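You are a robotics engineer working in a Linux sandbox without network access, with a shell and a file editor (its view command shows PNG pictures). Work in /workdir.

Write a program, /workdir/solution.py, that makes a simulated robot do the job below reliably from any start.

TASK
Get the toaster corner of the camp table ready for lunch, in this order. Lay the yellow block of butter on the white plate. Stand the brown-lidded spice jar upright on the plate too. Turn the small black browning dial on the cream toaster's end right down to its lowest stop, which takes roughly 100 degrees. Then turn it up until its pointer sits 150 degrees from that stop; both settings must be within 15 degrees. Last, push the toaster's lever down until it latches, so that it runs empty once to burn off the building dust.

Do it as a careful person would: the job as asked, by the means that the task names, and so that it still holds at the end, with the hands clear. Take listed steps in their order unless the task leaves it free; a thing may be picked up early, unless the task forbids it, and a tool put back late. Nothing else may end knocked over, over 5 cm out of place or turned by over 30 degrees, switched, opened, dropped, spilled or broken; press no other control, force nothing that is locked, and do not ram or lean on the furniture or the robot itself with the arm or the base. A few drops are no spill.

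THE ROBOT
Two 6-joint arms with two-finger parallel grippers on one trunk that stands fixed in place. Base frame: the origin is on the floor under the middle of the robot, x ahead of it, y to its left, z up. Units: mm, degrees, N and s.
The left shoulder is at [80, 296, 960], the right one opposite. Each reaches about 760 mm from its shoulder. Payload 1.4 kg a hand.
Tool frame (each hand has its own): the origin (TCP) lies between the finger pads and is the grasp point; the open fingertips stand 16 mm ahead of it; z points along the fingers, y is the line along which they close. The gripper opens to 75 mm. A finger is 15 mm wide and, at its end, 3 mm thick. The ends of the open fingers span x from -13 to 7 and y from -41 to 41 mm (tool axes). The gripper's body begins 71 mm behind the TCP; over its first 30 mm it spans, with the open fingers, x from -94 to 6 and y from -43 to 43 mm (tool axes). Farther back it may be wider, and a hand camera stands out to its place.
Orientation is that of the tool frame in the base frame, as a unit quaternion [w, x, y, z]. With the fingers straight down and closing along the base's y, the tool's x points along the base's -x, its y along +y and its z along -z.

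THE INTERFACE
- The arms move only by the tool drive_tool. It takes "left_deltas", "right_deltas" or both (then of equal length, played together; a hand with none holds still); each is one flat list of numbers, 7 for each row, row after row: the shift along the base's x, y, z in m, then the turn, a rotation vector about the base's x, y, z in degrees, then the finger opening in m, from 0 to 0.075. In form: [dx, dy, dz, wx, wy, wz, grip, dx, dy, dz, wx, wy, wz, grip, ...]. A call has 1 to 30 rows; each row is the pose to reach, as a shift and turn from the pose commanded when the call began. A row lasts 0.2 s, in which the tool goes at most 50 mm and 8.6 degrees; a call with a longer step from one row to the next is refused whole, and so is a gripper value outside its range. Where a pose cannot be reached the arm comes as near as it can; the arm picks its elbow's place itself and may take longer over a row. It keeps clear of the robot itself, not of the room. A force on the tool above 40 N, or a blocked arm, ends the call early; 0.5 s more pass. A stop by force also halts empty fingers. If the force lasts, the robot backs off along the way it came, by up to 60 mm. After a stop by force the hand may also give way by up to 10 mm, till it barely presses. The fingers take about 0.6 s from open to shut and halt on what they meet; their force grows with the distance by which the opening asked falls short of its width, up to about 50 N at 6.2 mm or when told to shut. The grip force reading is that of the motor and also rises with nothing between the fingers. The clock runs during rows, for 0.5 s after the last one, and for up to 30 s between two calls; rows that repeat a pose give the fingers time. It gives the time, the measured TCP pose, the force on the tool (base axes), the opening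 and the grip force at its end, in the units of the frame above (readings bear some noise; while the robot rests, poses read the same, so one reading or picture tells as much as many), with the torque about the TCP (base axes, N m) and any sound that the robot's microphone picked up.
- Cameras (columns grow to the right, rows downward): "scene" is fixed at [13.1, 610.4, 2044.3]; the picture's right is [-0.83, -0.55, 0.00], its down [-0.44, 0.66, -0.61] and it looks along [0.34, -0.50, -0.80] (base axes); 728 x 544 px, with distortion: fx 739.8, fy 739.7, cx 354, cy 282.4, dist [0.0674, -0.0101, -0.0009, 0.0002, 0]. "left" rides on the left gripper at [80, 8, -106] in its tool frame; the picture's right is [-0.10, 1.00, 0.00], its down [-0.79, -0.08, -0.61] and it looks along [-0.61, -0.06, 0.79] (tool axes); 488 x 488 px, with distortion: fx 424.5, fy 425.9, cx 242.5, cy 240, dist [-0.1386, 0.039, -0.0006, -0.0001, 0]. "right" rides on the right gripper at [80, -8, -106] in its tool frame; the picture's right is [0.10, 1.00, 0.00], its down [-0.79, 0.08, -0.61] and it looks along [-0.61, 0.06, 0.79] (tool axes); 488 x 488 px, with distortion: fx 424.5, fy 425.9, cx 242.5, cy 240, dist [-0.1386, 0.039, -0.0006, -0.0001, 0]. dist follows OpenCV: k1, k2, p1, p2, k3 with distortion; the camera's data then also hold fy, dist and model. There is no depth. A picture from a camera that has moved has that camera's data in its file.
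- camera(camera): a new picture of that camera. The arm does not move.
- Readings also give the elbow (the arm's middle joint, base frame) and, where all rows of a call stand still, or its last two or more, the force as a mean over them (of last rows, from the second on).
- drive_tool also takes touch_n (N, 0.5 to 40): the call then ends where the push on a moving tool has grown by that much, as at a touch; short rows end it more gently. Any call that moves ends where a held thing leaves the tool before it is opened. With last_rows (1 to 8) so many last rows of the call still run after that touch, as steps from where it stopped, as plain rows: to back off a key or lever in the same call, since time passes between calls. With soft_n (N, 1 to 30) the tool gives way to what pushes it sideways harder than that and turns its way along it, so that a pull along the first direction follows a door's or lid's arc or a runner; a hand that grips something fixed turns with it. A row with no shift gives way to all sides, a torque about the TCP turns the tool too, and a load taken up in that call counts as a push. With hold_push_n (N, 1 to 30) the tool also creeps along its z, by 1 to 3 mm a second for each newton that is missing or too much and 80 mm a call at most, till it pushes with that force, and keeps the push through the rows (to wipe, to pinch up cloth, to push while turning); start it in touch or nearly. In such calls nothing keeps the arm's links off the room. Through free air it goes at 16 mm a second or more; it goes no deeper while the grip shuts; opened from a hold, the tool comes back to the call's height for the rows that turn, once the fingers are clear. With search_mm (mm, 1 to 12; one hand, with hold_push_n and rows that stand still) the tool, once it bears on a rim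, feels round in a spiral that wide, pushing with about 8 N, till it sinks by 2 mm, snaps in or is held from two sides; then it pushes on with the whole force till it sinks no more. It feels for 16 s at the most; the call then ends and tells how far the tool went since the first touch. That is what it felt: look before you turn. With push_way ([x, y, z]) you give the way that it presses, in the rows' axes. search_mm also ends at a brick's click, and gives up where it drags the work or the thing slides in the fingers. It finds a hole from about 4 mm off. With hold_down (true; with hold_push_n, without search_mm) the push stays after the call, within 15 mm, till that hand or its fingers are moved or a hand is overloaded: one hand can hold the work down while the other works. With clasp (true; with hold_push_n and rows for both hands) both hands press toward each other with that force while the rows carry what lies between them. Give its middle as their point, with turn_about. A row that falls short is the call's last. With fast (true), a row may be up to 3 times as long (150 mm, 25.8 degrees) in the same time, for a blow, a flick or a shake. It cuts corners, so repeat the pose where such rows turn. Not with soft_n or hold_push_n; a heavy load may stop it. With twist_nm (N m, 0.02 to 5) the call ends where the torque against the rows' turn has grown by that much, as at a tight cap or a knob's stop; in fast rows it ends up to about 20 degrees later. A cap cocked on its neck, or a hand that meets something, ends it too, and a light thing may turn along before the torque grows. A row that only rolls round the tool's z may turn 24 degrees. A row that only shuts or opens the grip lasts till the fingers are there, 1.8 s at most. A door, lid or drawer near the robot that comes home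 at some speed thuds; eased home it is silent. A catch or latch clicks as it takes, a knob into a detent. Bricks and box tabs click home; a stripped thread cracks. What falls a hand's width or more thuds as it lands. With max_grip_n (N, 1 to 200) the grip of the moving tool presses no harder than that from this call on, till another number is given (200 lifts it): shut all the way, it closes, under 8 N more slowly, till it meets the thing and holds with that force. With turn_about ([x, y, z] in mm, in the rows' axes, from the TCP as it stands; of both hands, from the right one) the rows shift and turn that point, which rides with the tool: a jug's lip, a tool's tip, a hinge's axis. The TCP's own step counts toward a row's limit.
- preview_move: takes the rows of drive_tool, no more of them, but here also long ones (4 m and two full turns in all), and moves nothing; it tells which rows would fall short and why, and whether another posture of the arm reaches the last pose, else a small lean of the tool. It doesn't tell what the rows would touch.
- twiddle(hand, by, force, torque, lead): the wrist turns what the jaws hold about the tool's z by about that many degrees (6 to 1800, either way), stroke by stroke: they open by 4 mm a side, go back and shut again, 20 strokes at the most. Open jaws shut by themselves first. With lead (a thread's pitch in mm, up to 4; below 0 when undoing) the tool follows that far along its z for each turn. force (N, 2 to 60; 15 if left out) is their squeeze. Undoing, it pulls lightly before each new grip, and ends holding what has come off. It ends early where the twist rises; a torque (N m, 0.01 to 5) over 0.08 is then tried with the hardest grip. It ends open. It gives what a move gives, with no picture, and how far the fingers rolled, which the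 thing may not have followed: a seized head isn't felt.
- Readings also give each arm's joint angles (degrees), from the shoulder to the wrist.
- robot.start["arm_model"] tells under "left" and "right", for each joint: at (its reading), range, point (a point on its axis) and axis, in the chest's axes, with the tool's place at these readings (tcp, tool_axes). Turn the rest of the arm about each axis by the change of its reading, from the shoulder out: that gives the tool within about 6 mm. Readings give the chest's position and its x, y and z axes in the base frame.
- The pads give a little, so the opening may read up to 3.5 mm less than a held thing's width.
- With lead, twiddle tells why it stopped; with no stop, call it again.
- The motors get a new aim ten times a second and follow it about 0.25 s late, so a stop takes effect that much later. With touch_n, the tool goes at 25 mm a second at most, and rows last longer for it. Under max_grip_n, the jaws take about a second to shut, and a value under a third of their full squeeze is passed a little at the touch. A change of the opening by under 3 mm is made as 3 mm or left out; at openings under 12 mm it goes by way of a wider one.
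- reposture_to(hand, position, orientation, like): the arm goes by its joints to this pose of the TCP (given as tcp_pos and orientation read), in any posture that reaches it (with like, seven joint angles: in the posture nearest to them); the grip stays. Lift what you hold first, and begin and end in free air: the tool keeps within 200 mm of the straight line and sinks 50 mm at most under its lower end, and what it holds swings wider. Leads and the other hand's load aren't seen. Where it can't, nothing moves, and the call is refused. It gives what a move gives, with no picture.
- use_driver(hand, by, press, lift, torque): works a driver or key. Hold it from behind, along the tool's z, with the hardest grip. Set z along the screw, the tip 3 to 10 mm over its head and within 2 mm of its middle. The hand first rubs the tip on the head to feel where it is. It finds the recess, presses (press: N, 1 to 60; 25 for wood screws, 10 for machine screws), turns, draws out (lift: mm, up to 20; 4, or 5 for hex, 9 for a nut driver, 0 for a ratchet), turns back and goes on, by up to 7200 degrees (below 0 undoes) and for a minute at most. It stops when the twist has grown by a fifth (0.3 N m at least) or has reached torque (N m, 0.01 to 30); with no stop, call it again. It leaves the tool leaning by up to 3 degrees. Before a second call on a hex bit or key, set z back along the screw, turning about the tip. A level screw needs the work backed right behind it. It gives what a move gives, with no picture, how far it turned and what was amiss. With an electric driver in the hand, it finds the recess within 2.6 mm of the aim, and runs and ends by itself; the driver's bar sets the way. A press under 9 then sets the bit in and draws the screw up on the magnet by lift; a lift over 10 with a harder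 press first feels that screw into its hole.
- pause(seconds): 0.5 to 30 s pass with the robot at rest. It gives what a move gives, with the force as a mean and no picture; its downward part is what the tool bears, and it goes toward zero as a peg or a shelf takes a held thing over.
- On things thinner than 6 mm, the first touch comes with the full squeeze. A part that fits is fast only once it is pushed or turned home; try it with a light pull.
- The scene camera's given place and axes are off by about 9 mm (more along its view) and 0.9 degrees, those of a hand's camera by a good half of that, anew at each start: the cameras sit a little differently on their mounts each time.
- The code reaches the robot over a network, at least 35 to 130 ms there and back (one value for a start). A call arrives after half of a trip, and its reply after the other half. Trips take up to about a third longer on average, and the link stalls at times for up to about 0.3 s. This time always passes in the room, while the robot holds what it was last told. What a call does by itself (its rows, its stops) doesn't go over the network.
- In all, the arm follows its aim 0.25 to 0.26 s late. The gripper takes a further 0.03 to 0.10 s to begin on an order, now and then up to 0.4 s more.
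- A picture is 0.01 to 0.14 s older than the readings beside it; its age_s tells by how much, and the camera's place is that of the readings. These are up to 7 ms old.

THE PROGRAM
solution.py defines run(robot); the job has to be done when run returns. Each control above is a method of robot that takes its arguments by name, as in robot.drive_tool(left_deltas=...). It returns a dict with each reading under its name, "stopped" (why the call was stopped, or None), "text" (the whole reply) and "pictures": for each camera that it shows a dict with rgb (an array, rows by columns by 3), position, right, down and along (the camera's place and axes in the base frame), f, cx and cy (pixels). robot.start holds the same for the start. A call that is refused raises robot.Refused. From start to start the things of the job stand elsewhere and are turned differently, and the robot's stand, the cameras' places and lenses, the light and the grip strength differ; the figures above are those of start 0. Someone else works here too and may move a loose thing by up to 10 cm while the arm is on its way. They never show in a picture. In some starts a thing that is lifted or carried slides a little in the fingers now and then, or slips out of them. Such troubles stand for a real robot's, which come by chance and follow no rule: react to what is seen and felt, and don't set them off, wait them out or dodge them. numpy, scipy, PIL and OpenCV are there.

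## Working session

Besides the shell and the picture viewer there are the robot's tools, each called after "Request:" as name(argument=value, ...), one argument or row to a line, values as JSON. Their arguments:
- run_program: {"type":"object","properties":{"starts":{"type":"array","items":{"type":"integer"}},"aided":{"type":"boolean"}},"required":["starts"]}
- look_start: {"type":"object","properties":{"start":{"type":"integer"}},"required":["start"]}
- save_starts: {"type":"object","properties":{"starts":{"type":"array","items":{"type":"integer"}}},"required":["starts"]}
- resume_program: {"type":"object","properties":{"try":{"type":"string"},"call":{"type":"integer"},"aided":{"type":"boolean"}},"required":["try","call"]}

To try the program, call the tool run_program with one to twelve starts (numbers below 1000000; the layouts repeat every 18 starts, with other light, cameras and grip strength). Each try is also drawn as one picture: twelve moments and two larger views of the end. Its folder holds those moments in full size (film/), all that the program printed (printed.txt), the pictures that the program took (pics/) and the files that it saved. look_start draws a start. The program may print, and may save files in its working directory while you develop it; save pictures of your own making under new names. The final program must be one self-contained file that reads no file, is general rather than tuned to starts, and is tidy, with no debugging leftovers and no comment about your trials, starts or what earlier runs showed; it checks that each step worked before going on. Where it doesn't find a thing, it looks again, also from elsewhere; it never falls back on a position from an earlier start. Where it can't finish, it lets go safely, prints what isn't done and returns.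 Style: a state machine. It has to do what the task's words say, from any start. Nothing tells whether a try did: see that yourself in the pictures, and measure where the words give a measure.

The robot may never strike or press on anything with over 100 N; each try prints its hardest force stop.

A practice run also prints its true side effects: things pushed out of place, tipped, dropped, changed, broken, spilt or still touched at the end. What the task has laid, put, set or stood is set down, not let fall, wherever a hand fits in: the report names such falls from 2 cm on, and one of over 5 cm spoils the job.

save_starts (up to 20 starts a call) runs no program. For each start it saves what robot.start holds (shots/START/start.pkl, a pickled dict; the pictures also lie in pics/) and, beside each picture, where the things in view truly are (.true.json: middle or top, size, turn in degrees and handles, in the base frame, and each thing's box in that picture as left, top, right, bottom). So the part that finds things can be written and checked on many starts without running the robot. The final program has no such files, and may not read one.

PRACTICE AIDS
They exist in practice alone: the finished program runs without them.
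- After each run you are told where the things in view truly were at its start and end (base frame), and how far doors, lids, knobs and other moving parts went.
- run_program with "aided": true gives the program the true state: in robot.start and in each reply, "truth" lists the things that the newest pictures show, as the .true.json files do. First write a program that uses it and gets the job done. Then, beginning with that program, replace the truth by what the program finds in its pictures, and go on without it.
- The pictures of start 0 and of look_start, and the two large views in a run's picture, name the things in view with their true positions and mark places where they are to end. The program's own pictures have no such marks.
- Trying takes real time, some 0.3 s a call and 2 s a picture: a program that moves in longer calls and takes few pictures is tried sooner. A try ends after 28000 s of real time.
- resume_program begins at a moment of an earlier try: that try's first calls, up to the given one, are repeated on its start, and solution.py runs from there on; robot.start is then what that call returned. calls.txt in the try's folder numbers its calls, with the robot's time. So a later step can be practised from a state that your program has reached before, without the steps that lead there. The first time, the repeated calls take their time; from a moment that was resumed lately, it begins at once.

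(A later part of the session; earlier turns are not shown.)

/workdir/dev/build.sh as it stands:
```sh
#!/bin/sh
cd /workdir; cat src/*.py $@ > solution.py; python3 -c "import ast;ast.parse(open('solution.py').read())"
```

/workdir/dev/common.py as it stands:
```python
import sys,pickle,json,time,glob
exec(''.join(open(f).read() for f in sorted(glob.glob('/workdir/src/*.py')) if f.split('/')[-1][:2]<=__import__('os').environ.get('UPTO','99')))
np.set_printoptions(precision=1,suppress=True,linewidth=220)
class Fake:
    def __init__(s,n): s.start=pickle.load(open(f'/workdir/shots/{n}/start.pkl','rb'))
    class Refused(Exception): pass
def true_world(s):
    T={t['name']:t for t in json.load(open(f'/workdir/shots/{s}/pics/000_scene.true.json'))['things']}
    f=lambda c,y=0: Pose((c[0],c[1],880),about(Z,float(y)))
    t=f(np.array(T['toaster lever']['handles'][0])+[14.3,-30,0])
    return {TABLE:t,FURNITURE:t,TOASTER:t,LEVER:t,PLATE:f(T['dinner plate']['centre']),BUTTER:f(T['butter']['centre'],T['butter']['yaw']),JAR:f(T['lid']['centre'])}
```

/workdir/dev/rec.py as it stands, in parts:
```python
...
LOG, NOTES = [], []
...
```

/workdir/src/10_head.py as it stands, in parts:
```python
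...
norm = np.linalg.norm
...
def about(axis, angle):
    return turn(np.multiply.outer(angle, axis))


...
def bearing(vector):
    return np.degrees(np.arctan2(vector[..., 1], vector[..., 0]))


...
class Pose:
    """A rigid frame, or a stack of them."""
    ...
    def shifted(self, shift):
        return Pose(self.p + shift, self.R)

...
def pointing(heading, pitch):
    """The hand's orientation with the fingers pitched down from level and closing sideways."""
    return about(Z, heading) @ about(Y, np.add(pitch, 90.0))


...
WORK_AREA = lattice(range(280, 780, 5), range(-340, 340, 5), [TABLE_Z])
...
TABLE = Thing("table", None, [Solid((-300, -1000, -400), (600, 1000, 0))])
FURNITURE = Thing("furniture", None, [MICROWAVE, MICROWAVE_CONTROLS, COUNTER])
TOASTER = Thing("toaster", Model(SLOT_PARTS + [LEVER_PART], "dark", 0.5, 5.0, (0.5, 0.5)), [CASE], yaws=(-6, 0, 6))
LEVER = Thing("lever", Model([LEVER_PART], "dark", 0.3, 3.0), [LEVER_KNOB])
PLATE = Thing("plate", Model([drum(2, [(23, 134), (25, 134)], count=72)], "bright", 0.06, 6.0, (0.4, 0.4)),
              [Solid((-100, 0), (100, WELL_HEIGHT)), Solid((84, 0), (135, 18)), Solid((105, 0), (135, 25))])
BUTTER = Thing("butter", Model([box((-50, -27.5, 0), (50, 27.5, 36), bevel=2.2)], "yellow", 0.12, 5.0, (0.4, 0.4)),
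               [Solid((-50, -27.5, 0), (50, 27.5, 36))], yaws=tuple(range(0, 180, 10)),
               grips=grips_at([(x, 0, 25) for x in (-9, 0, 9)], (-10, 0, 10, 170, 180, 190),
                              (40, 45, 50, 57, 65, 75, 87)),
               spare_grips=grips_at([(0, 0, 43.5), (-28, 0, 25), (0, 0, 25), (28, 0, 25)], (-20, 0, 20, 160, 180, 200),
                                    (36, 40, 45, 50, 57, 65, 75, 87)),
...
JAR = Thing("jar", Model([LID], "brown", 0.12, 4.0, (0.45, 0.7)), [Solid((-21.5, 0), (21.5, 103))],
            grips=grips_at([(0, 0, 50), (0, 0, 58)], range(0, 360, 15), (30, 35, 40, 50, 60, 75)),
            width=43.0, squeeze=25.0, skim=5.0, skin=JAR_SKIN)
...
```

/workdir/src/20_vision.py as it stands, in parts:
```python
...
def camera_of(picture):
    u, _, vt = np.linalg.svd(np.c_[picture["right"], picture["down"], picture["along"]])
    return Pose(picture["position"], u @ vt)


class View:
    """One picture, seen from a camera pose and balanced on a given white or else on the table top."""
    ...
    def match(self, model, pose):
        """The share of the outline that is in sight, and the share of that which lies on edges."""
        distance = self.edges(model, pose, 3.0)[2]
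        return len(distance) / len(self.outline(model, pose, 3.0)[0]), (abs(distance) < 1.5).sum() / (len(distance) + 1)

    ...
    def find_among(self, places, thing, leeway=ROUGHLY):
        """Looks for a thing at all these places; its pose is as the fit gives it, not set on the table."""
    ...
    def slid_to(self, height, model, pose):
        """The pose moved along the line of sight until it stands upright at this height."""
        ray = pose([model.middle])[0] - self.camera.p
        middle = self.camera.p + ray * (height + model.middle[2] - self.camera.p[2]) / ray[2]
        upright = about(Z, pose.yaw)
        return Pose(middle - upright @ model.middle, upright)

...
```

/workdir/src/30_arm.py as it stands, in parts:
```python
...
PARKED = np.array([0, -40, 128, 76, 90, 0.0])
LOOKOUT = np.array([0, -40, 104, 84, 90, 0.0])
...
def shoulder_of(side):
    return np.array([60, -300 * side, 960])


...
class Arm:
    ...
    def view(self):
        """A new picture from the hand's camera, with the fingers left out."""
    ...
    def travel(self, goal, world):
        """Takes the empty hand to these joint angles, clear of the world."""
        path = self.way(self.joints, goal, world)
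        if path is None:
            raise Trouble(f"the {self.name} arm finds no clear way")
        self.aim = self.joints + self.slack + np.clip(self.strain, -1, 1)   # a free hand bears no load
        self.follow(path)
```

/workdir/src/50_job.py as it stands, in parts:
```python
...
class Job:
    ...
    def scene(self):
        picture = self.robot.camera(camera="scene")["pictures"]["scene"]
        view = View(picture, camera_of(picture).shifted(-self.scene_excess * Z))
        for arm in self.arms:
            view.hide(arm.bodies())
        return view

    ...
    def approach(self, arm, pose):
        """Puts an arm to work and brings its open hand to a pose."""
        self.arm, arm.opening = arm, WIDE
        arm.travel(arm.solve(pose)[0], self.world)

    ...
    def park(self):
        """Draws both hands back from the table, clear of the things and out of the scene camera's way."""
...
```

```bash
cd /workdir; cat > dev/t_scene.py <<'E'
exec(open('/workdir/dev/common.py').read())
WORLDS={s:true_world(s) for s in range(18)}
for s in map(int,sys.argv[1:]):
    pic=Fake(s).start['pictures']['scene']; v=View(pic,camera_of(pic)); w=WORLDS[s%18]; out=[]
    p=v.find_among(WORK_AREA,TOASTER,(30,30,40,.7,.7,5)); dz=p.p[2]-880 if p else 0; v.camera=v.camera.shifted(-dz*Z); ref=None
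    for th in (TOASTER,PLATE,BUTTER,JAR):
        p=v.find_among(WORK_AREA[WORK_AREA[:,0]>w[TABLE].p[0]-290],th)
        if p is None: out.append(th.name[:3]+' NONE'); continue
        m=v.match(th.model,p); p=v.slid_to(880,th.model,p); e=(p.p-w[th].p)[:2]
        if ref is None: ref=e; e2=e
        else: e2=e-ref
        out.append(f"{th.name[:3]} {norm(e2):2.0f} {m[0]:.1f}/{m[1]:.2f}")
    print(s,np.round(pic['position']).astype(int),f'dz{dz:.0f}',' | '.join(out),flush=True)
E
(python3 dev/t_scene.py $(seq 100 129) > /tmp/s1.txt &); python3 dev/t_scene.py 27 $(seq 130 158) > /tmp/s2.txt; sleep 8; cat /tmp/s1.txt /tmp/s2.txt
python3 - <<'E'
import cv2,numpy as np
ims=[cv2.resize(cv2.imread(f'/workdir/shots/{s}/pics/000_scene.png'),(200,150),interpolation=cv2.INTER_AREA) for s in [27]+list(range(100,159))]
for im,s in zip(ims,[27]+list(range(100,159))): cv2.putText(im,str(s),(2,14),0,0.5,(255,0,255),2)
ims+= [ims[0]*0]*4
cv2.imwrite('/tmp/o.png',np.vstack([np.hstack(ims[k*8:k*8+8]) for k in range(8)]))
E
```

```text
100 [ 205  485 1743] dz5 toa 14 1.0/0.97 | pla  6 0.6/0.91 | but  9 1.0/0.99 | jar 10 1.0/0.97
101 [ 288  575 1724] dz-9 toa  6 1.0/0.97 | pla  3 0.6/0.88 | but  6 1.0/0.97 | jar  5 1.0/0.97
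102 [ 194 -502 1754] dz-12 toa 11 1.0/0.97 | pla  5 1.0/0.99 | but  5 1.0/0.98 | jar  5 1.0/0.96
103 [ 415  558 1822] dz-19 toa  7 1.0/0.95 | pla  7 0.7/0.85 | but  4 1.0/0.99 | jar  4 1.0/0.97
104 [ 310 -773 1661] dz-15 toa 25 1.0/0.97 | pla  3 1.0/0.99 | but  3 1.0/0.71 | jar  4 1.0/0.97
105 [ 114 -375 1821] dz7 toa  6 1.0/0.95 | pla  3 1.0/0.99 | but  2 1.0/0.95 | jar  2 1.0/0.97
106 [  53 -469 1706] dz-18 toa 12 1.0/0.97 | pla  5 1.0/0.99 | but  4 1.0/0.98 | jar  2 1.0/0.96
107 [ 274 -487 1799] dz12 toa 27 1.0/0.93 | pla  2 1.0/0.93 | but  2 1.0/0.90 | jar  3 1.0/0.97
108 [  34  605 2057] dz6 toa 30 1.0/0.97 | pla NONE | but  4 1.0/0.95 | jar  5 1.0/0.95
109 [ 479  508 1827] dz13 toa  5 1.0/0.94 | pla  3 0.8/0.80 | but  3 1.0/0.99 | jar  5 1.0/0.97
110 [ 634  665 1705] dz-11 toa 16 0.7/0.94 | pla  1 0.7/0.67 | but  2 1.0/0.99 | jar  2 1.0/0.96
111 [ 182  522 1787] dz18 toa 16 1.0/0.97 | pla  4 1.0/0.63 | but  3 1.0/0.93 | jar  2 1.0/0.96
112 [ 207 -523 1732] dz13 toa  1 1.0/0.96 | pla  6 1.0/0.99 | but  5 1.0/0.98 | jar  5 1.0/0.97
113 [  48 -531 1761] dz-6 toa 11 1.0/0.98 | pla  3 1.0/0.99 | but  5 1.0/0.98 | jar  6 1.0/0.96
114 [  278 -1020  1737] dz23 toa 16 1.0/0.97 | pla  5 1.0/0.82 | but  5 1.0/0.53 | jar  8 1.0/0.96
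115 [  -8 -748 1929] dz18 toa  6 1.0/0.97 | pla  4 1.0/0.99 | but  5 1.0/0.98 | jar  6 1.0/0.96
116 [ 149 -489 1738] dz10 toa  9 1.0/0.98 | pla  7 1.0/0.93 | but  6 1.0/0.98 | jar  6 1.0/0.96
117 [  56 -544 1772] dz-10 toa  5 1.0/0.98 | pla  5 1.0/0.99 | but  5 1.0/0.98 | jar  5 1.0/0.96
118 [ 176  574 1645] dz3 toa 17 0.9/0.97 | pla NONE | but  6 1.0/0.99 | jar  5 1.0/0.96
119 [ 324  629 1678] dz-1 toa 18 0.9/0.97 | pla NONE | but  9 1.0/0.96 | jar  9 1.0/0.97
120 [  29 -614 2056] dz3 toa 12 1.0/0.96 | pla  3 1.0/0.99 | but  3 1.0/0.98 | jar  3 1.0/0.96
121 [ 313  515 1832] dz-6 toa  9 1.0/0.93 | pla  4 0.7/0.93 | but  3 1.0/0.83 | jar  2 1.0/0.97
122 [ 105 -556 1800] dz-1 toa  6 1.0/0.98 | pla  8 1.0/0.98 | but  6 1.0/0.87 | jar  6 1.0/0.95
123 [ 103 -404 1794] dz1 toa 28 1.0/0.96 | pla  7 1.0/0.99 | but  3 1.0/0.95 | jar  2 1.0/0.97
124 [ 100 -578 1621] dz3 toa  2 1.0/0.98 | pla  7 1.0/0.99 | but  6 1.0/0.64 | jar  4 1.0/0.96
125 [ 506 -727 1586] dz-11 toa  8 1.0/0.96 | pla  3 1.0/0.92 | but  3 1.0/0.96 | jar  5 1.0/0.97
126 [-103  609 1979] dz-21 toa 26 1.0/0.97 | pla NONE | but  6 1.0/0.98 | jar  7 1.0/0.95
127 [ 369 -480 1826] dz6 toa 31 1.0/0.94 | pla  5 1.0/0.93 | but  3 1.0/0.82 | jar  4 1.0/0.97
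128 [ 138  500 1770] dz6 toa 11 1.0/0.97 | pla  2 1.0/0.65 | but  1 1.0/0.92 | jar  1 1.0/0.96
129 [  61 -648 2057] dz-4 toa 11 1.0/0.96 | pla  3 1.0/0.99 | but  3 1.0/0.98 | jar  3 1.0/0.96
27 [  592 -1416  2034] dz0 toa NONE | pla NONE | but 35 1.0/0.98 | jar  3 1.0/0.95
130 [ 187 -448 1782] dz1 toa 27 1.0/0.96 | pla  2 1.0/0.99 | but  3 1.0/0.99 | jar  4 1.0/0.97
131 [ 404 -627 1808] dz15 toa 11 1.0/0.94 | pla  4 1.0/0.99 | but  3 1.0/0.95 | jar  3 1.0/0.94
132 [ 434  542 1739] dz7 toa  7 0.9/0.93 | pla  1 0.7/0.84 | but  3 1.0/0.99 | jar  4 1.0/0.97
133 [ 170 -583 1669] dz6 toa  4 1.0/0.97 | pla  3 1.0/0.99 | but  4 1.0/0.98 | jar  5 1.0/0.96
134 [ 791  578 1732] dz-11 toa 19 1.0/0.95 | pla  4 0.7/0.70 | but  2 1.0/0.99 | jar  2 1.0/0.96
135 [ -30 -743 2051] dz-19 toa  4 1.0/0.97 | pla  5 1.0/0.99 | but  3 1.0/0.88 | jar  2 1.0/0.96
136 [ 187  606 1616] dz-14 toa 18 1.0/0.97 | pla NONE | but  5 1.0/0.95 | jar  3 1.0/0.96
137 [  80 1010 2302] dz-1 toa 23 1.0/0.97 | pla  5 1.0/0.58 | but  4 1.0/0.95 | jar  5 1.0/0.94
138 [ 242 -636 1638] dz21 toa 25 1.0/0.97 | pla  8 1.0/0.99 | but  3 1.0/0.96 | jar  7 1.0/0.97
139 [ 110  731 2052] dz6 toa 13 1.0/0.97 | pla  5 1.0/0.58 | but  4 1.0/0.98 | jar  3 1.0/0.96
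140 [  41 -564 1758] dz-16 toa 15 1.0/0.97 | pla  7 1.0/0.97 | but  6 1.0/0.87 | jar  4 1.0/0.95
141 [ 104 -560 1650] dz-13 toa 20 1.0/0.97 | pla  4 1.0/0.99 | but NONE | jar  5 1.0/0.96
142 [  -7 -442 1681] dz-1 toa 17 1.0/0.98 | pla  5 1.0/0.99 | but  4 1.0/0.98 | jar  2 1.0/0.96
143 [ 170 -494 1748] dz0 toa 23 1.0/0.98 | pla  1 1.0/0.95 | but  4 1.0/0.94 | jar  6 1.0/0.96
144 [ -77  629 1982] dz-21 toa 18 1.0/0.96 | pla NONE | but  5 1.0/0.98 | jar  5 1.0/0.95
145 [ 299 -727 1541] dz-8 toa 13 1.0/0.98 | pla  9 1.0/0.93 | but  6 1.0/0.87 | jar  7 1.0/0.97
146 [ 377  556 1810] dz-1 toa  7 1.0/0.94 | pla  3 0.7/0.90 | but  5 1.0/0.99 | jar  5 1.0/0.97
147 [ 424 -501 1846] dz-7 toa 15 1.0/0.93 | pla  6 1.0/0.99 | but  3 1.0/0.99 | jar  4 1.0/0.94
148 [  256 -1017  1716] dz-12 toa  9 1.0/0.97 | pla  4 1.0/0.99 | but  3 1.0/0.48 | jar  4 1.0/0.88
149 [  508 -1112  1793] dz-4 toa 39 1.0/0.52 | pla  6 1.0/0.99 | but  7 1.0/0.89 | jar 12 1.0/0.96
150 [ 204 -505 1745] dz-9 toa  9 1.0/0.97 | pla  4 1.0/0.96 | but  3 1.0/0.98 | jar  4 1.0/0.96
151 [ 584  497 1819] dz-8 toa 17 1.0/0.97 | pla  3 0.9/0.76 | but  5 1.0/0.99 | jar  6 1.0/0.96
152 [ 215 -408 1824] dz-19 toa  5 1.0/0.94 | pla  5 1.0/0.91 | but  4 1.0/0.88 | jar  4 1.0/0.94
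153 [  31 -522 1771] dz-11 toa 15 1.0/0.97 | pla  6 1.0/0.99 | but  4 1.0/0.97 | jar  2 1.0/0.97
154 [ 248  506 1744] dz-6 toa 22 1.0/0.97 | pla  4 0.7/0.76 | but  5 1.0/0.99 | jar  5 1.0/0.96
155 [  88  484 1694] dz-11 toa  4 1.0/0.97 | pla  6 1.0/0.68 | but  6 1.0/0.94 | jar  5 1.0/0.95
156 [  -4 -645 2016] dz-24 toa  6 1.0/0.97 | pla 12 1.0/0.99 | but  9 1.0/0.98 | jar  5 1.0/0.96
157 [ 214  707 2107] dz9 toa 11 1.0/0.97 | pla  4 1.0/0.62 | but  6 1.0/0.98 | jar  4 1.0/0.96
158 [ 720  708 2110] dz5 toa 25 1.0/0.95 | pla NONE | but  2 1.0/0.95 | jar  2 1.0/0.95
```

View /tmp/o.png

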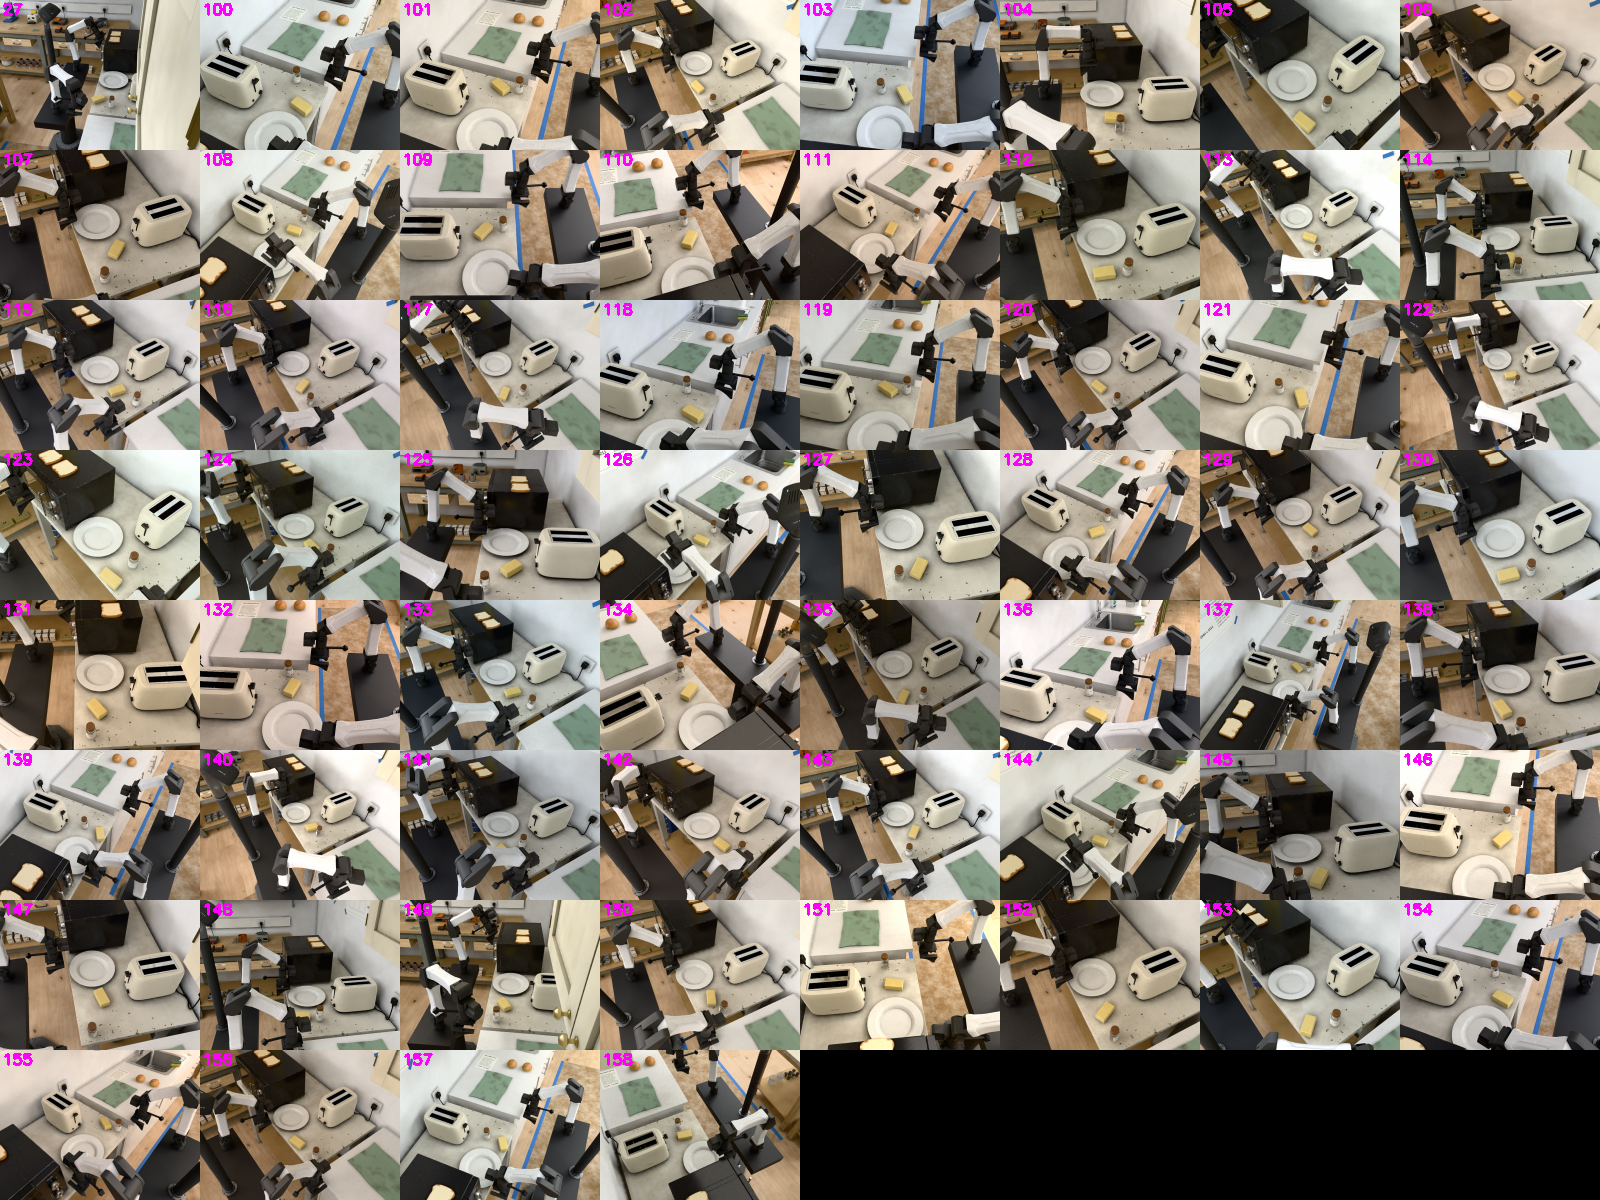

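```bash
cd /workdir; cat > dev/x_look.py <<'E'

def experiment(job):
    job.park(); job.scene(); LOG[-1]["tag"] = "scene"
    T = {t["name"]: t for t in LOG[-1]["reply"]["truth"]}
    a = T.get("toaster lever"); 
    t = Pose((a["centre"][0] - 104.7, a["centre"][1] - 30, 880)) if a else Pose((666, -30, 880))
    print(t.p)
    job.world = {TABLE: t, FURNITURE: t, TOASTER: t, LEVER: t, JAR: Pose((*T["lid"]["centre"][:2], 880))}
    for arm in job.arms:
        shoulder = shoulder_of(arm.side); heading = bearing(t.p - shoulder); h = arm.side * heading
        for tag, q in (("A", np.r_[25, LOOKOUT[1:]]), ("B", np.r_[h, -12, 84, 87, 90, 0]), ("C", np.r_[h, -28, 96, 87, 90, 0])):
            arm.travel(q, job.world); arm.view(); LOG[-1]["tag"] = tag
        job.approach(arm, Pose(shoulder + about(Z, heading) @ (370, 0, 120), pointing(heading, 62)))
        arm.view(); LOG[-1]["tag"] = "O"
        arm.travel(PARKED, job.world)
E
dev/build.sh dev/rec.py dev/x_look.py
```

```text
(no output)
```

Request:
run_program(
  starts=[27,149,118,119,136,158,108,141],
  aided=true,
)

```text
start 27: the program ran to its end; ended at 58 s after 24 calls; force stops 0; side effects: none; picture: runs/029_start27/film.png
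truly, at the start (base frame, mm): butter middle [366.0, -152.0, 898.0], turned 36.0 degrees; dinner plate middle [460.0, 130.0, 892.0], turned 180.0 degrees; spice jar middle [482.0, -211.0, 930.0], turned -28.0 degrees; toaster browning dial middle [612.0, -80.0, 918.0], turned to 100.0 degrees (shut 0.0, open 250.0); toaster lever middle [721.0, -50.0, 1006.0], slid to -0.0 (shut 0.0, open 76.0); microwave power dial middle [330.0, 327.0, 1074.0], turned to 180.0 degrees (shut 0.0, open 180.0); slice of bread middle [431.0, 431.0, 1157.0]; microwave timer dial middle [330.0, 327.0, 977.0], turned to 0.0 degrees (shut 0.0, open 300.0); microwave door middle [358.0, 556.0, 1021.0], turned to 0.0 degrees (shut 0.0, open 100.0); slice of bread middle [431.0, 571.0, 1157.0]; lid middle [482.0, -211.0, 974.0], turned -28.0 degrees; green hand towel middle [639.0, -572.0, 913.0], its own corners [[768.0, -399.0, 913.0], [526.0, -396.0, 913.0], [517.0, -737.0, 913.0], [760.0, -740.0, 913.0]], 100% lying open
truly, at the end (base frame, mm): butter middle [366.0, -152.0, 898.0], turned 36.0 degrees; dinner plate middle [460.0, 130.0, 892.0], turned 180.0 degrees; spice jar middle [482.0, -211.0, 930.0], turned -28.0 degrees; toaster browning dial middle [612.0, -80.0, 918.0], turned to 100.0 degrees (shut 0.0, open 250.0); toaster lever middle [721.0, -50.0, 1006.0], slid to -0.0 (shut 0.0, open 76.0); microwave timer dial middle [330.0, 327.0, 977.0], turned to 0.0 degrees (shut 0.0, open 300.0); microwave power dial middle [330.0, 327.0, 1074.0], turned to 180.0 degrees (shut 0.0, open 180.0); microwave door middle [358.0, 556.0, 1021.0], turned to 0.0 degrees (shut 0.0, open 100.0); lid middle [482.0, -211.0, 974.0], turned -28.0 degrees; slice of bread middle [431.0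, 431.0, 1157.0]; slice of bread middle [431.0, 571.0, 1157.0]
truly, parts that move: toaster browning dial turns from 0 (shut) to 250 (open) degrees: 100 at the start, 100 to 100 on the way, 100 at the end; toaster lever slides from 0 (shut) to 76 (open) mm: -0 at the start, -0 to -0 on the way, -0 at the end; microwave power dial turns from 0 (shut) to 180 (open) degrees: 180 at the start, 180 to 180 on the way, 180 at the end; microwave timer dial turns from 0 (shut) to 300 (open) degrees: 0 at the start, 0 to 0 on the way, 0 at the end; microwave door turns from 0 (shut) to 100 (open) degrees: 0 at the start, 0 to 0 on the way, 0 at the end; toaster cancel button slides from 0 (shut) to 2 (open) mm: -0 at the start, -0 to -0 on the way, -0 at the end
[616.3 -80.  880. ]

start 149: the program ran to its end; ended at 58 s after 24 calls; force stops 0; side effects: none; picture: runs/029_start149/film.png
truly, at the start (base frame, mm): butter middle [435.0, -113.0, 898.0], turned -56.0 degrees; dinner plate middle [466.0, 120.0, 892.0], turned 90.0 degrees; spice jar middle [400.0, -242.0, 930.0], turned -9.0 degrees; toaster browning dial middle [612.0, -80.0, 918.0], turned to 100.0 degrees (shut 0.0, open 250.0); toaster lever middle [721.0, -50.0, 1006.0], slid to -0.0 (shut 0.0, open 76.0); microwave power dial middle [330.0, 327.0, 1074.0], turned to 180.0 degrees (shut 0.0, open 180.0); microwave timer dial middle [330.0, 327.0, 977.0], turned to 0.0 degrees (shut 0.0, open 300.0); slice of bread middle [538.0, 332.0, 1157.0]; lid middle [400.0, -242.0, 974.0], turned -9.0 degrees; slice of bread middle [537.0, 472.0, 1157.0]; microwave door middle [358.0, 556.0, 1021.0], turned to 0.0 degrees (shut 0.0, open 100.0); green hand towel middle [639.0,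 -572.0, 913.0], its own corners [[768.0, -399.0, 913.0], [526.0, -396.0, 913.0], [517.0, -737.0, 913.0], [760.0, -740.0, 913.0]], 100% lying open
truly, at the end (base frame, mm): butter middle [435.0, -113.0, 898.0], turned -56.0 degrees; dinner plate middle [466.0, 120.0, 892.0], turned 90.0 degrees; spice jar middle [400.0, -242.0, 930.0], turned -9.0 degrees; toaster browning dial middle [612.0, -80.0, 918.0], turned to 100.0 degrees (shut 0.0, open 250.0); toaster lever middle [721.0, -50.0, 1006.0], slid to -0.0 (shut 0.0, open 76.0); microwave timer dial middle [330.0, 327.0, 977.0], turned to 0.0 degrees (shut 0.0, open 300.0); microwave power dial middle [330.0, 327.0, 1074.0], turned to 180.0 degrees (shut 0.0, open 180.0); lid middle [400.0, -242.0, 974.0], turned -9.0 degrees; microwave door middle [358.0, 556.0, 1021.0], turned to 0.0 degrees (shut 0.0, open 100.0); slice of bread middle [538.0, 332.0, 1157.0]; slice of bread middle [537.0, 472.0, 1157.0]
truly, parts that move: toaster browning dial turns from 0 (shut) to 250 (open) degrees: 100 at the start, 100 to 100 on the way, 100 at the end; toaster lever slides from 0 (shut) to 76 (open) mm: -0 at the start, -0 to -0 on the way, -0 at the end; microwave power dial turns from 0 (shut) to 180 (open) degrees: 180 at the start, 180 to 180 on the way, 180 at the end; microwave timer dial turns from 0 (shut) to 300 (open) degrees: 0 at the start, 0 to 0 on the way, 0 at the end; microwave door turns from 0 (shut) to 100 (open) degrees: 0 at the start, 0 to 0 on the way, 0 at the end; toaster cancel button slides from 0 (shut) to 2 (open) mm: -0 at the start, -0 to -0 on the way, -0 at the end
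[616.3 -80.  880. ]

start 118: the program ran to its end; ended at 55 s after 23 calls; force stops 0; side effects: none; picture: runs/029_start118/film.png
truly, at the start (base frame, mm): butter middle [446.0, -58.0, 898.0], turned -14.0 degrees; dinner plate middle [472.0, 143.0, 892.0], turned 2.0 degrees; spice jar middle [547.0, -208.0, 930.0], turned -108.0 degrees; toaster browning dial middle [662.0, -30.0, 918.0], turned to 100.0 degrees (shut 0.0, open 250.0); toaster lever middle [771.0, 0.0, 1006.0], slid to -0.0 (shut 0.0, open 76.0); lid middle [547.0, -208.0, 974.0], turned -108.0 degrees; toaster cancel button middle [665.0, 30.0, 918.0], slid to -0.0 (shut 0.0, open 2.0); slice of bread middle [588.0, 414.0, 1157.0]; green hand towel middle [689.0, -522.0, 913.0], its own corners [[818.0, -349.0, 913.0], [576.0, -346.0, 913.0], [567.0, -687.0, 913.0], [810.0, -690.0, 913.0]], 100% lying open
truly, at the end (base frame, mm): butter middle [446.0, -58.0, 898.0], turned -14.0 degrees; dinner plate middle [472.0, 143.0, 892.0], turned 2.0 degrees; spice jar middle [547.0, -208.0, 930.0], turned -108.0 degrees; toaster browning dial middle [662.0, -30.0, 918.0], turned to 100.0 degrees (shut 0.0, open 250.0); toaster lever middle [771.0, 0.0, 1006.0], slid to -0.0 (shut 0.0, open 76.0); lid middle [547.0, -208.0, 974.0], turned -108.0 degrees
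truly, parts that move: toaster browning dial turns from 0 (shut) to 250 (open) degrees: 100 at the start, 100 to 100 on the way, 100 at the end; toaster lever slides from 0 (shut) to 76 (open) mm: -0 at the start, -0 to -0 on the way, -0 at the end; toaster cancel button slides from 0 (shut) to 2 (open) mm: -0 at the start, -0 to -0 on the way, -0 at the end
[666.3 -30.  880. ]

start 119: the program ran to its end; ended at 53 s after 23 calls; force stops 0; side effects: none; picture: runs/029_start119/film.png
truly, at the start (base frame, mm): butter middle [538.0, -125.0, 898.0], turned -29.0 degrees; dinner plate middle [495.0, 162.0, 892.0], turned 91.0 degrees; spice jar middle [438.0, -139.0, 930.0], turned -136.0 degrees; toaster browning dial middle [662.0, 20.0, 918.0], turned to 100.0 degrees (shut 0.0, open 250.0); toaster lever middle [771.0, 50.0, 1006.0], slid to -0.0 (shut 0.0, open 76.0); lid middle [438.0, -139.0, 974.0], turned -136.0 degrees; green hand towel middle [689.0, -472.0, 913.0], its own corners [[818.0, -299.0, 913.0], [576.0, -296.0, 913.0], [567.0, -637.0, 913.0], [810.0, -640.0, 913.0]], 100% lying open; toaster cancel button middle [665.0, 80.0, 918.0], slid to -0.0 (shut 0.0, open 2.0)
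truly, at the end (base frame, mm): butter middle [538.0, -125.0, 898.0], turned -29.0 degrees; dinner plate middle [495.0, 162.0, 892.0], turned 91.0 degrees; spice jar middle [438.0, -139.0, 930.0], turned -136.0 degrees; toaster browning dial middle [662.0, 20.0, 918.0], turned to 100.0 degrees (shut 0.0, open 250.0); toaster lever middle [771.0, 50.0, 1006.0], slid to -0.0 (shut 0.0, open 76.0); lid middle [438.0, -139.0, 974.0], turned -136.0 degrees
truly, parts that move: toaster browning dial turns from 0 (shut) to 250 (open) degrees: 100 at the start, 100 to 100 on the way, 100 at the end; toaster lever slides from 0 (shut) to 76 (open) mm: -0 at the start, -0 to -0 on the way, -0 at the end; toaster cancel button slides from 0 (shut) to 2 (open) mm: -0 at the start, -0 to -0 on the way, -0 at the end
[666.3  20.  880. ]

start 136: the program ran to its end; ended at 54 s after 23 calls; force stops 0; side effects: none; picture: runs/029_start136/film.png
truly, at the start (base frame, mm): butter middle [446.0, -58.0, 898.0], turned -14.0 degrees; dinner plate middle [472.0, 143.0, 892.0], turned 2.0 degrees; spice jar middle [547.0, -208.0, 930.0], turned -108.0 degrees; toaster browning dial middle [662.0, -30.0, 918.0], turned to 100.0 degrees (shut 0.0, open 250.0); toaster lever middle [771.0, 0.0, 1006.0], slid to -0.0 (shut 0.0, open 76.0); lid middle [547.0, -208.0, 974.0], turned -108.0 degrees; toaster cancel button middle [665.0, 30.0, 918.0], slid to -0.0 (shut 0.0, open 2.0); slice of bread middle [588.0, 414.0, 1157.0]; green hand towel middle [689.0, -522.0, 913.0], its own corners [[818.0, -349.0, 913.0], [576.0, -346.0, 913.0], [567.0, -687.0, 913.0], [810.0, -690.0, 913.0]], 100% lying open
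truly, at the end (base frame, mm): butter middle [446.0, -58.0, 898.0], turned -14.0 degrees; dinner plate middle [472.0, 143.0, 892.0], turned 2.0 degrees; spice jar middle [547.0, -208.0, 930.0], turned -108.0 degrees; toaster browning dial middle [662.0, -30.0, 918.0], turned to 100.0 degrees (shut 0.0, open 250.0); toaster lever middle [771.0, 0.0, 1006.0], slid to -0.0 (shut 0.0, open 76.0); lid middle [547.0, -208.0, 974.0], turned -108.0 degrees
truly, parts that move: toaster browning dial turns from 0 (shut) to 250 (open) degrees: 100 at the start, 100 to 100 on the way, 100 at the end; toaster lever slides from 0 (shut) to 76 (open) mm: -0 at the start, -0 to -0 on the way, -0 at the end; toaster cancel button slides from 0 (shut) to 2 (open) mm: -0 at the start, -0 to -0 on the way, -0 at the end
[666.3 -30.  880. ]

start 158: the program ran to its end; ended at 58 s after 24 calls; force stops 0; side effects: none; picture: runs/029_start158/film.png
truly, at the start (base frame, mm): butter middle [466.0, 12.0, 898.0], turned -13.0 degrees; dinner plate middle [426.0, 234.0, 892.0], turned -175.0 degrees; spice jar middle [478.0, -73.0, 930.0], turned 155.0 degrees; toaster browning dial middle [612.0, 20.0, 918.0], turned to 100.0 degrees (shut 0.0, open 250.0); toaster lever middle [721.0, 50.0, 1006.0], slid to -0.0 (shut 0.0, open 76.0); microwave power dial middle [330.0, 426.0, 1074.0], turned to 180.0 degrees (shut 0.0, open 180.0); microwave timer dial middle [330.0, 426.0, 977.0], turned to 0.0 degrees (shut 0.0, open 300.0); microwave door middle [358.0, 656.0, 1021.0], turned to 0.0 degrees (shut 0.0, open 100.0); slice of bread middle [608.0, 531.0, 1157.0]; bread roll middle [440.0, -800.0, 933.0]; lid middle [478.0, -73.0, 974.0], turned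 155.0 degrees; green hand towel middle [639.0, -472.0, 913.0], its own corners [[768.0, -299.0, 913.0], [526.0, -296.0, 913.0], [517.0, -637.0, 913.0], [760.0, -640.0, 913.0]], 100% lying open
truly, at the end (base frame, mm): butter middle [466.0, 12.0, 898.0], turned -13.0 degrees; dinner plate middle [426.0, 234.0, 892.0], turned -175.0 degrees; spice jar middle [478.0, -73.0, 930.0], turned 155.0 degrees; toaster browning dial middle [612.0, 20.0, 918.0], turned to 100.0 degrees (shut 0.0, open 250.0); toaster lever middle [721.0, 50.0, 1006.0], slid to -0.0 (shut 0.0, open 76.0); microwave power dial middle [330.0, 426.0, 1074.0], turned to 180.0 degrees (shut 0.0, open 180.0); lid middle [478.0, -73.0, 974.0], turned 155.0 degrees; microwave door middle [358.0, 656.0, 1021.0], turned to 0.0 degrees (shut 0.0, open 100.0)
truly, parts that move: toaster browning dial turns from 0 (shut) to 250 (open) degrees: 100 at the start, 100 to 100 on the way, 100 at the end; toaster lever slides from 0 (shut) to 76 (open) mm: -0 at the start, -0 to -0 on the way, -0 at the end; microwave power dial turns from 0 (shut) to 180 (open) degrees: 180 at the start, 180 to 180 on the way, 180 at the end; microwave timer dial turns from 0 (shut) to 300 (open) degrees: 0 at the start, 0 to 0 on the way, 0 at the end; microwave door turns from 0 (shut) to 100 (open) degrees: 0 at the start, 0 to 0 on the way, 0 at the end; toaster cancel button slides from 0 (shut) to 2 (open) mm: -0 at the start, -0 to -0 on the way, -0 at the end
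[616.3  20.  880. ]

start 108: the program ran to its end; ended at 54 s after 23 calls; force stops 0; side effects: none; picture: runs/029_start108/film.png
truly, at the start (base frame, mm): butter middle [467.0, -68.0, 898.0], turned -169.0 degrees; dinner plate middle [460.0, 180.0, 892.0], turned 180.0 degrees; spice jar middle [463.0, -194.0, 930.0], turned -106.0 degrees; toaster browning dial middle [612.0, -30.0, 918.0], turned to 100.0 degrees (shut 0.0, open 250.0); toaster lever middle [721.0, 0.0, 1006.0], slid to -0.0 (shut 0.0, open 76.0); microwave power dial middle [330.0, 377.0, 1074.0], turned to 180.0 degrees (shut 0.0, open 180.0); microwave timer dial middle [330.0, 377.0, 977.0], turned to 0.0 degrees (shut 0.0, open 300.0); lid middle [463.0, -194.0, 974.0], turned -106.0 degrees; toaster cancel button middle [615.0, 30.0, 918.0], slid to -0.0 (shut 0.0, open 2.0); slice of bread middle [580.0, 481.0, 1157.0]; microwave door middle [358.0, 606.0, 1021.0], turned to 0.0 degrees (shut 0.0, open 100.0); toaster middle [752.0, 0.0, 975.0], turned -90.0 degrees; green hand towel middle [639.0, -522.0, 913.0], its own corners [[768.0, -349.0, 913.0], [526.0, -346.0, 913.0], [517.0, -687.0, 913.0], [760.0, -690.0, 913.0]], 100% lying open
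truly, at the end (base frame, mm): butter middle [467.0, -68.0, 898.0], turned -169.0 degrees; dinner plate middle [460.0, 180.0, 892.0], turned 180.0 degrees; spice jar middle [463.0, -194.0, 930.0], turned -106.0 degrees; toaster browning dial middle [612.0, -30.0, 918.0], turned to 100.0 degrees (shut 0.0, open 250.0); toaster lever middle [721.0, 0.0, 1006.0], slid to -0.0 (shut 0.0, open 76.0); microwave timer dial middle [330.0, 377.0, 977.0], turned to 0.0 degrees (shut 0.0, open 300.0); microwave power dial middle [330.0, 377.0, 1074.0], turned to 180.0 degrees (shut 0.0, open 180.0); lid middle [463.0, -194.0, 974.0], turned -106.0 degrees; microwave door middle [358.0, 606.0, 1021.0], turned to 0.0 degrees (shut 0.0, open 100.0)
truly, parts that move: toaster browning dial turns from 0 (shut) to 250 (open) degrees: 100 at the start, 100 to 100 on the way, 100 at the end; toaster lever slides from 0 (shut) to 76 (open) mm: -0 at the start, -0 to -0 on the way, -0 at the end; microwave power dial turns from 0 (shut) to 180 (open) degrees: 180 at the start, 180 to 180 on the way, 180 at the end; microwave timer dial turns from 0 (shut) to 300 (open) degrees: 0 at the start, 0 to 0 on the way, 0 at the end; toaster cancel button slides from 0 (shut) to 2 (open) mm: -0 at the start, -0 to -0 on the way, -0 at the end; microwave door turns from 0 (shut) to 100 (open) degrees: 0 at the start, 0 to 0 on the way, 0 at the end
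[616.3 -30.  880. ]

start 141: the program ran to its end; ended at 57 s after 24 calls; force stops 0; side effects: none; picture: runs/029_start141/film.png
truly, at the start (base frame, mm): butter middle [399.0, -98.0, 898.0], turned -81.0 degrees; dinner plate middle [510.0, 130.0, 892.0], turned 180.0 degrees; spice jar middle [533.0, -110.0, 930.0], turned -68.0 degrees; toaster browning dial middle [662.0, -80.0, 918.0], turned to 100.0 degrees (shut 0.0, open 250.0); toaster lever middle [771.0, -50.0, 1006.0], slid to -0.0 (shut 0.0, open 76.0); microwave door middle [408.0, 556.0, 1021.0], turned to 0.0 degrees (shut 0.0, open 100.0); microwave power dial middle [380.0, 327.0, 1074.0], turned to 180.0 degrees (shut 0.0, open 180.0); microwave timer dial middle [380.0, 327.0, 977.0], turned to 0.0 degrees (shut 0.0, open 300.0); lid middle [533.0, -110.0, 974.0], turned -68.0 degrees; slice of bread middle [533.0, 431.0, 1157.0]; slice of bread middle [533.0, 571.0, 1157.0]; microwave turntable middle [573.0, 548.0, 928.0], turned to 0.0 degrees (shut 0.0, open 90.0)
truly, at the end (base frame, mm): butter middle [399.0, -98.0, 898.0], turned -81.0 degrees; dinner plate middle [510.0, 130.0, 892.0], turned 180.0 degrees; spice jar middle [533.0, -110.0, 930.0], turned -68.0 degrees; toaster browning dial middle [662.0, -80.0, 918.0], turned to 100.0 degrees (shut 0.0, open 250.0); toaster lever middle [771.0, -50.0, 1006.0], slid to -0.0 (shut 0.0, open 76.0); microwave timer dial middle [380.0, 327.0, 977.0], turned to 0.0 degrees (shut 0.0, open 300.0); microwave power dial middle [380.0, 327.0, 1074.0], turned to 180.0 degrees (shut 0.0, open 180.0); microwave door middle [408.0, 556.0, 1021.0], turned to 0.0 degrees (shut 0.0, open 100.0); lid middle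 [533.0, -110.0, 974.0], turned -68.0 degrees; slice of bread middle [533.0, 431.0, 1157.0]
truly, parts that move: toaster browning dial turns from 0 (shut) to 250 (open) degrees: 100 at the start, 100 to 100 on the way, 100 at the end; toaster lever slides from 0 (shut) to 76 (open) mm: -0 at the start, -0 to -0 on the way, -0 at the end; microwave door turns from 0 (shut) to 100 (open) degrees: 0 at the start, 0 to 0 on the way, 0 at the end; microwave power dial turns from 0 (shut) to 180 (open) degrees: 180 at the start, 180 to 180 on the way, 180 at the end; microwave timer dial turns from 0 (shut) to 300 (open) degrees: 0 at the start, 0 to 0 on the way, 0 at the end; microwave turntable turns from 0 (shut) to 90 (open) degrees: 0 at the start, 0 to 0 on the way, 0 at the end; toaster cancel button slides from 0 (shut) to 2 (open) mm: -0 at the start, -0 to -0 on the way, -0 at the end
[666.3 -80.  880. ]
```

```bash
cd /workdir && wc -l src/*.py && cat dev/build.sh && ls runs | tail -20
```

```text
  232 src/10_head.py
  185 src/20_vision.py
  272 src/30_arm.py
  254 src/40_plan.py
  481 src/50_job.py
 1424 total
#!/bin/sh
cd /workdir; cat src/*.py $@ > solution.py; python3 -c "import ast;ast.parse(open('solution.py').read())"
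023_start19
023_start20
023_start21
023_start22
023_start23
025_start19
025_start24
025_start25
025_start26
025_start27
025_start28
025_start29
029_start108
029_start118
029_start119
029_start136
029_start141
029_start149
029_start158
029_start27
```

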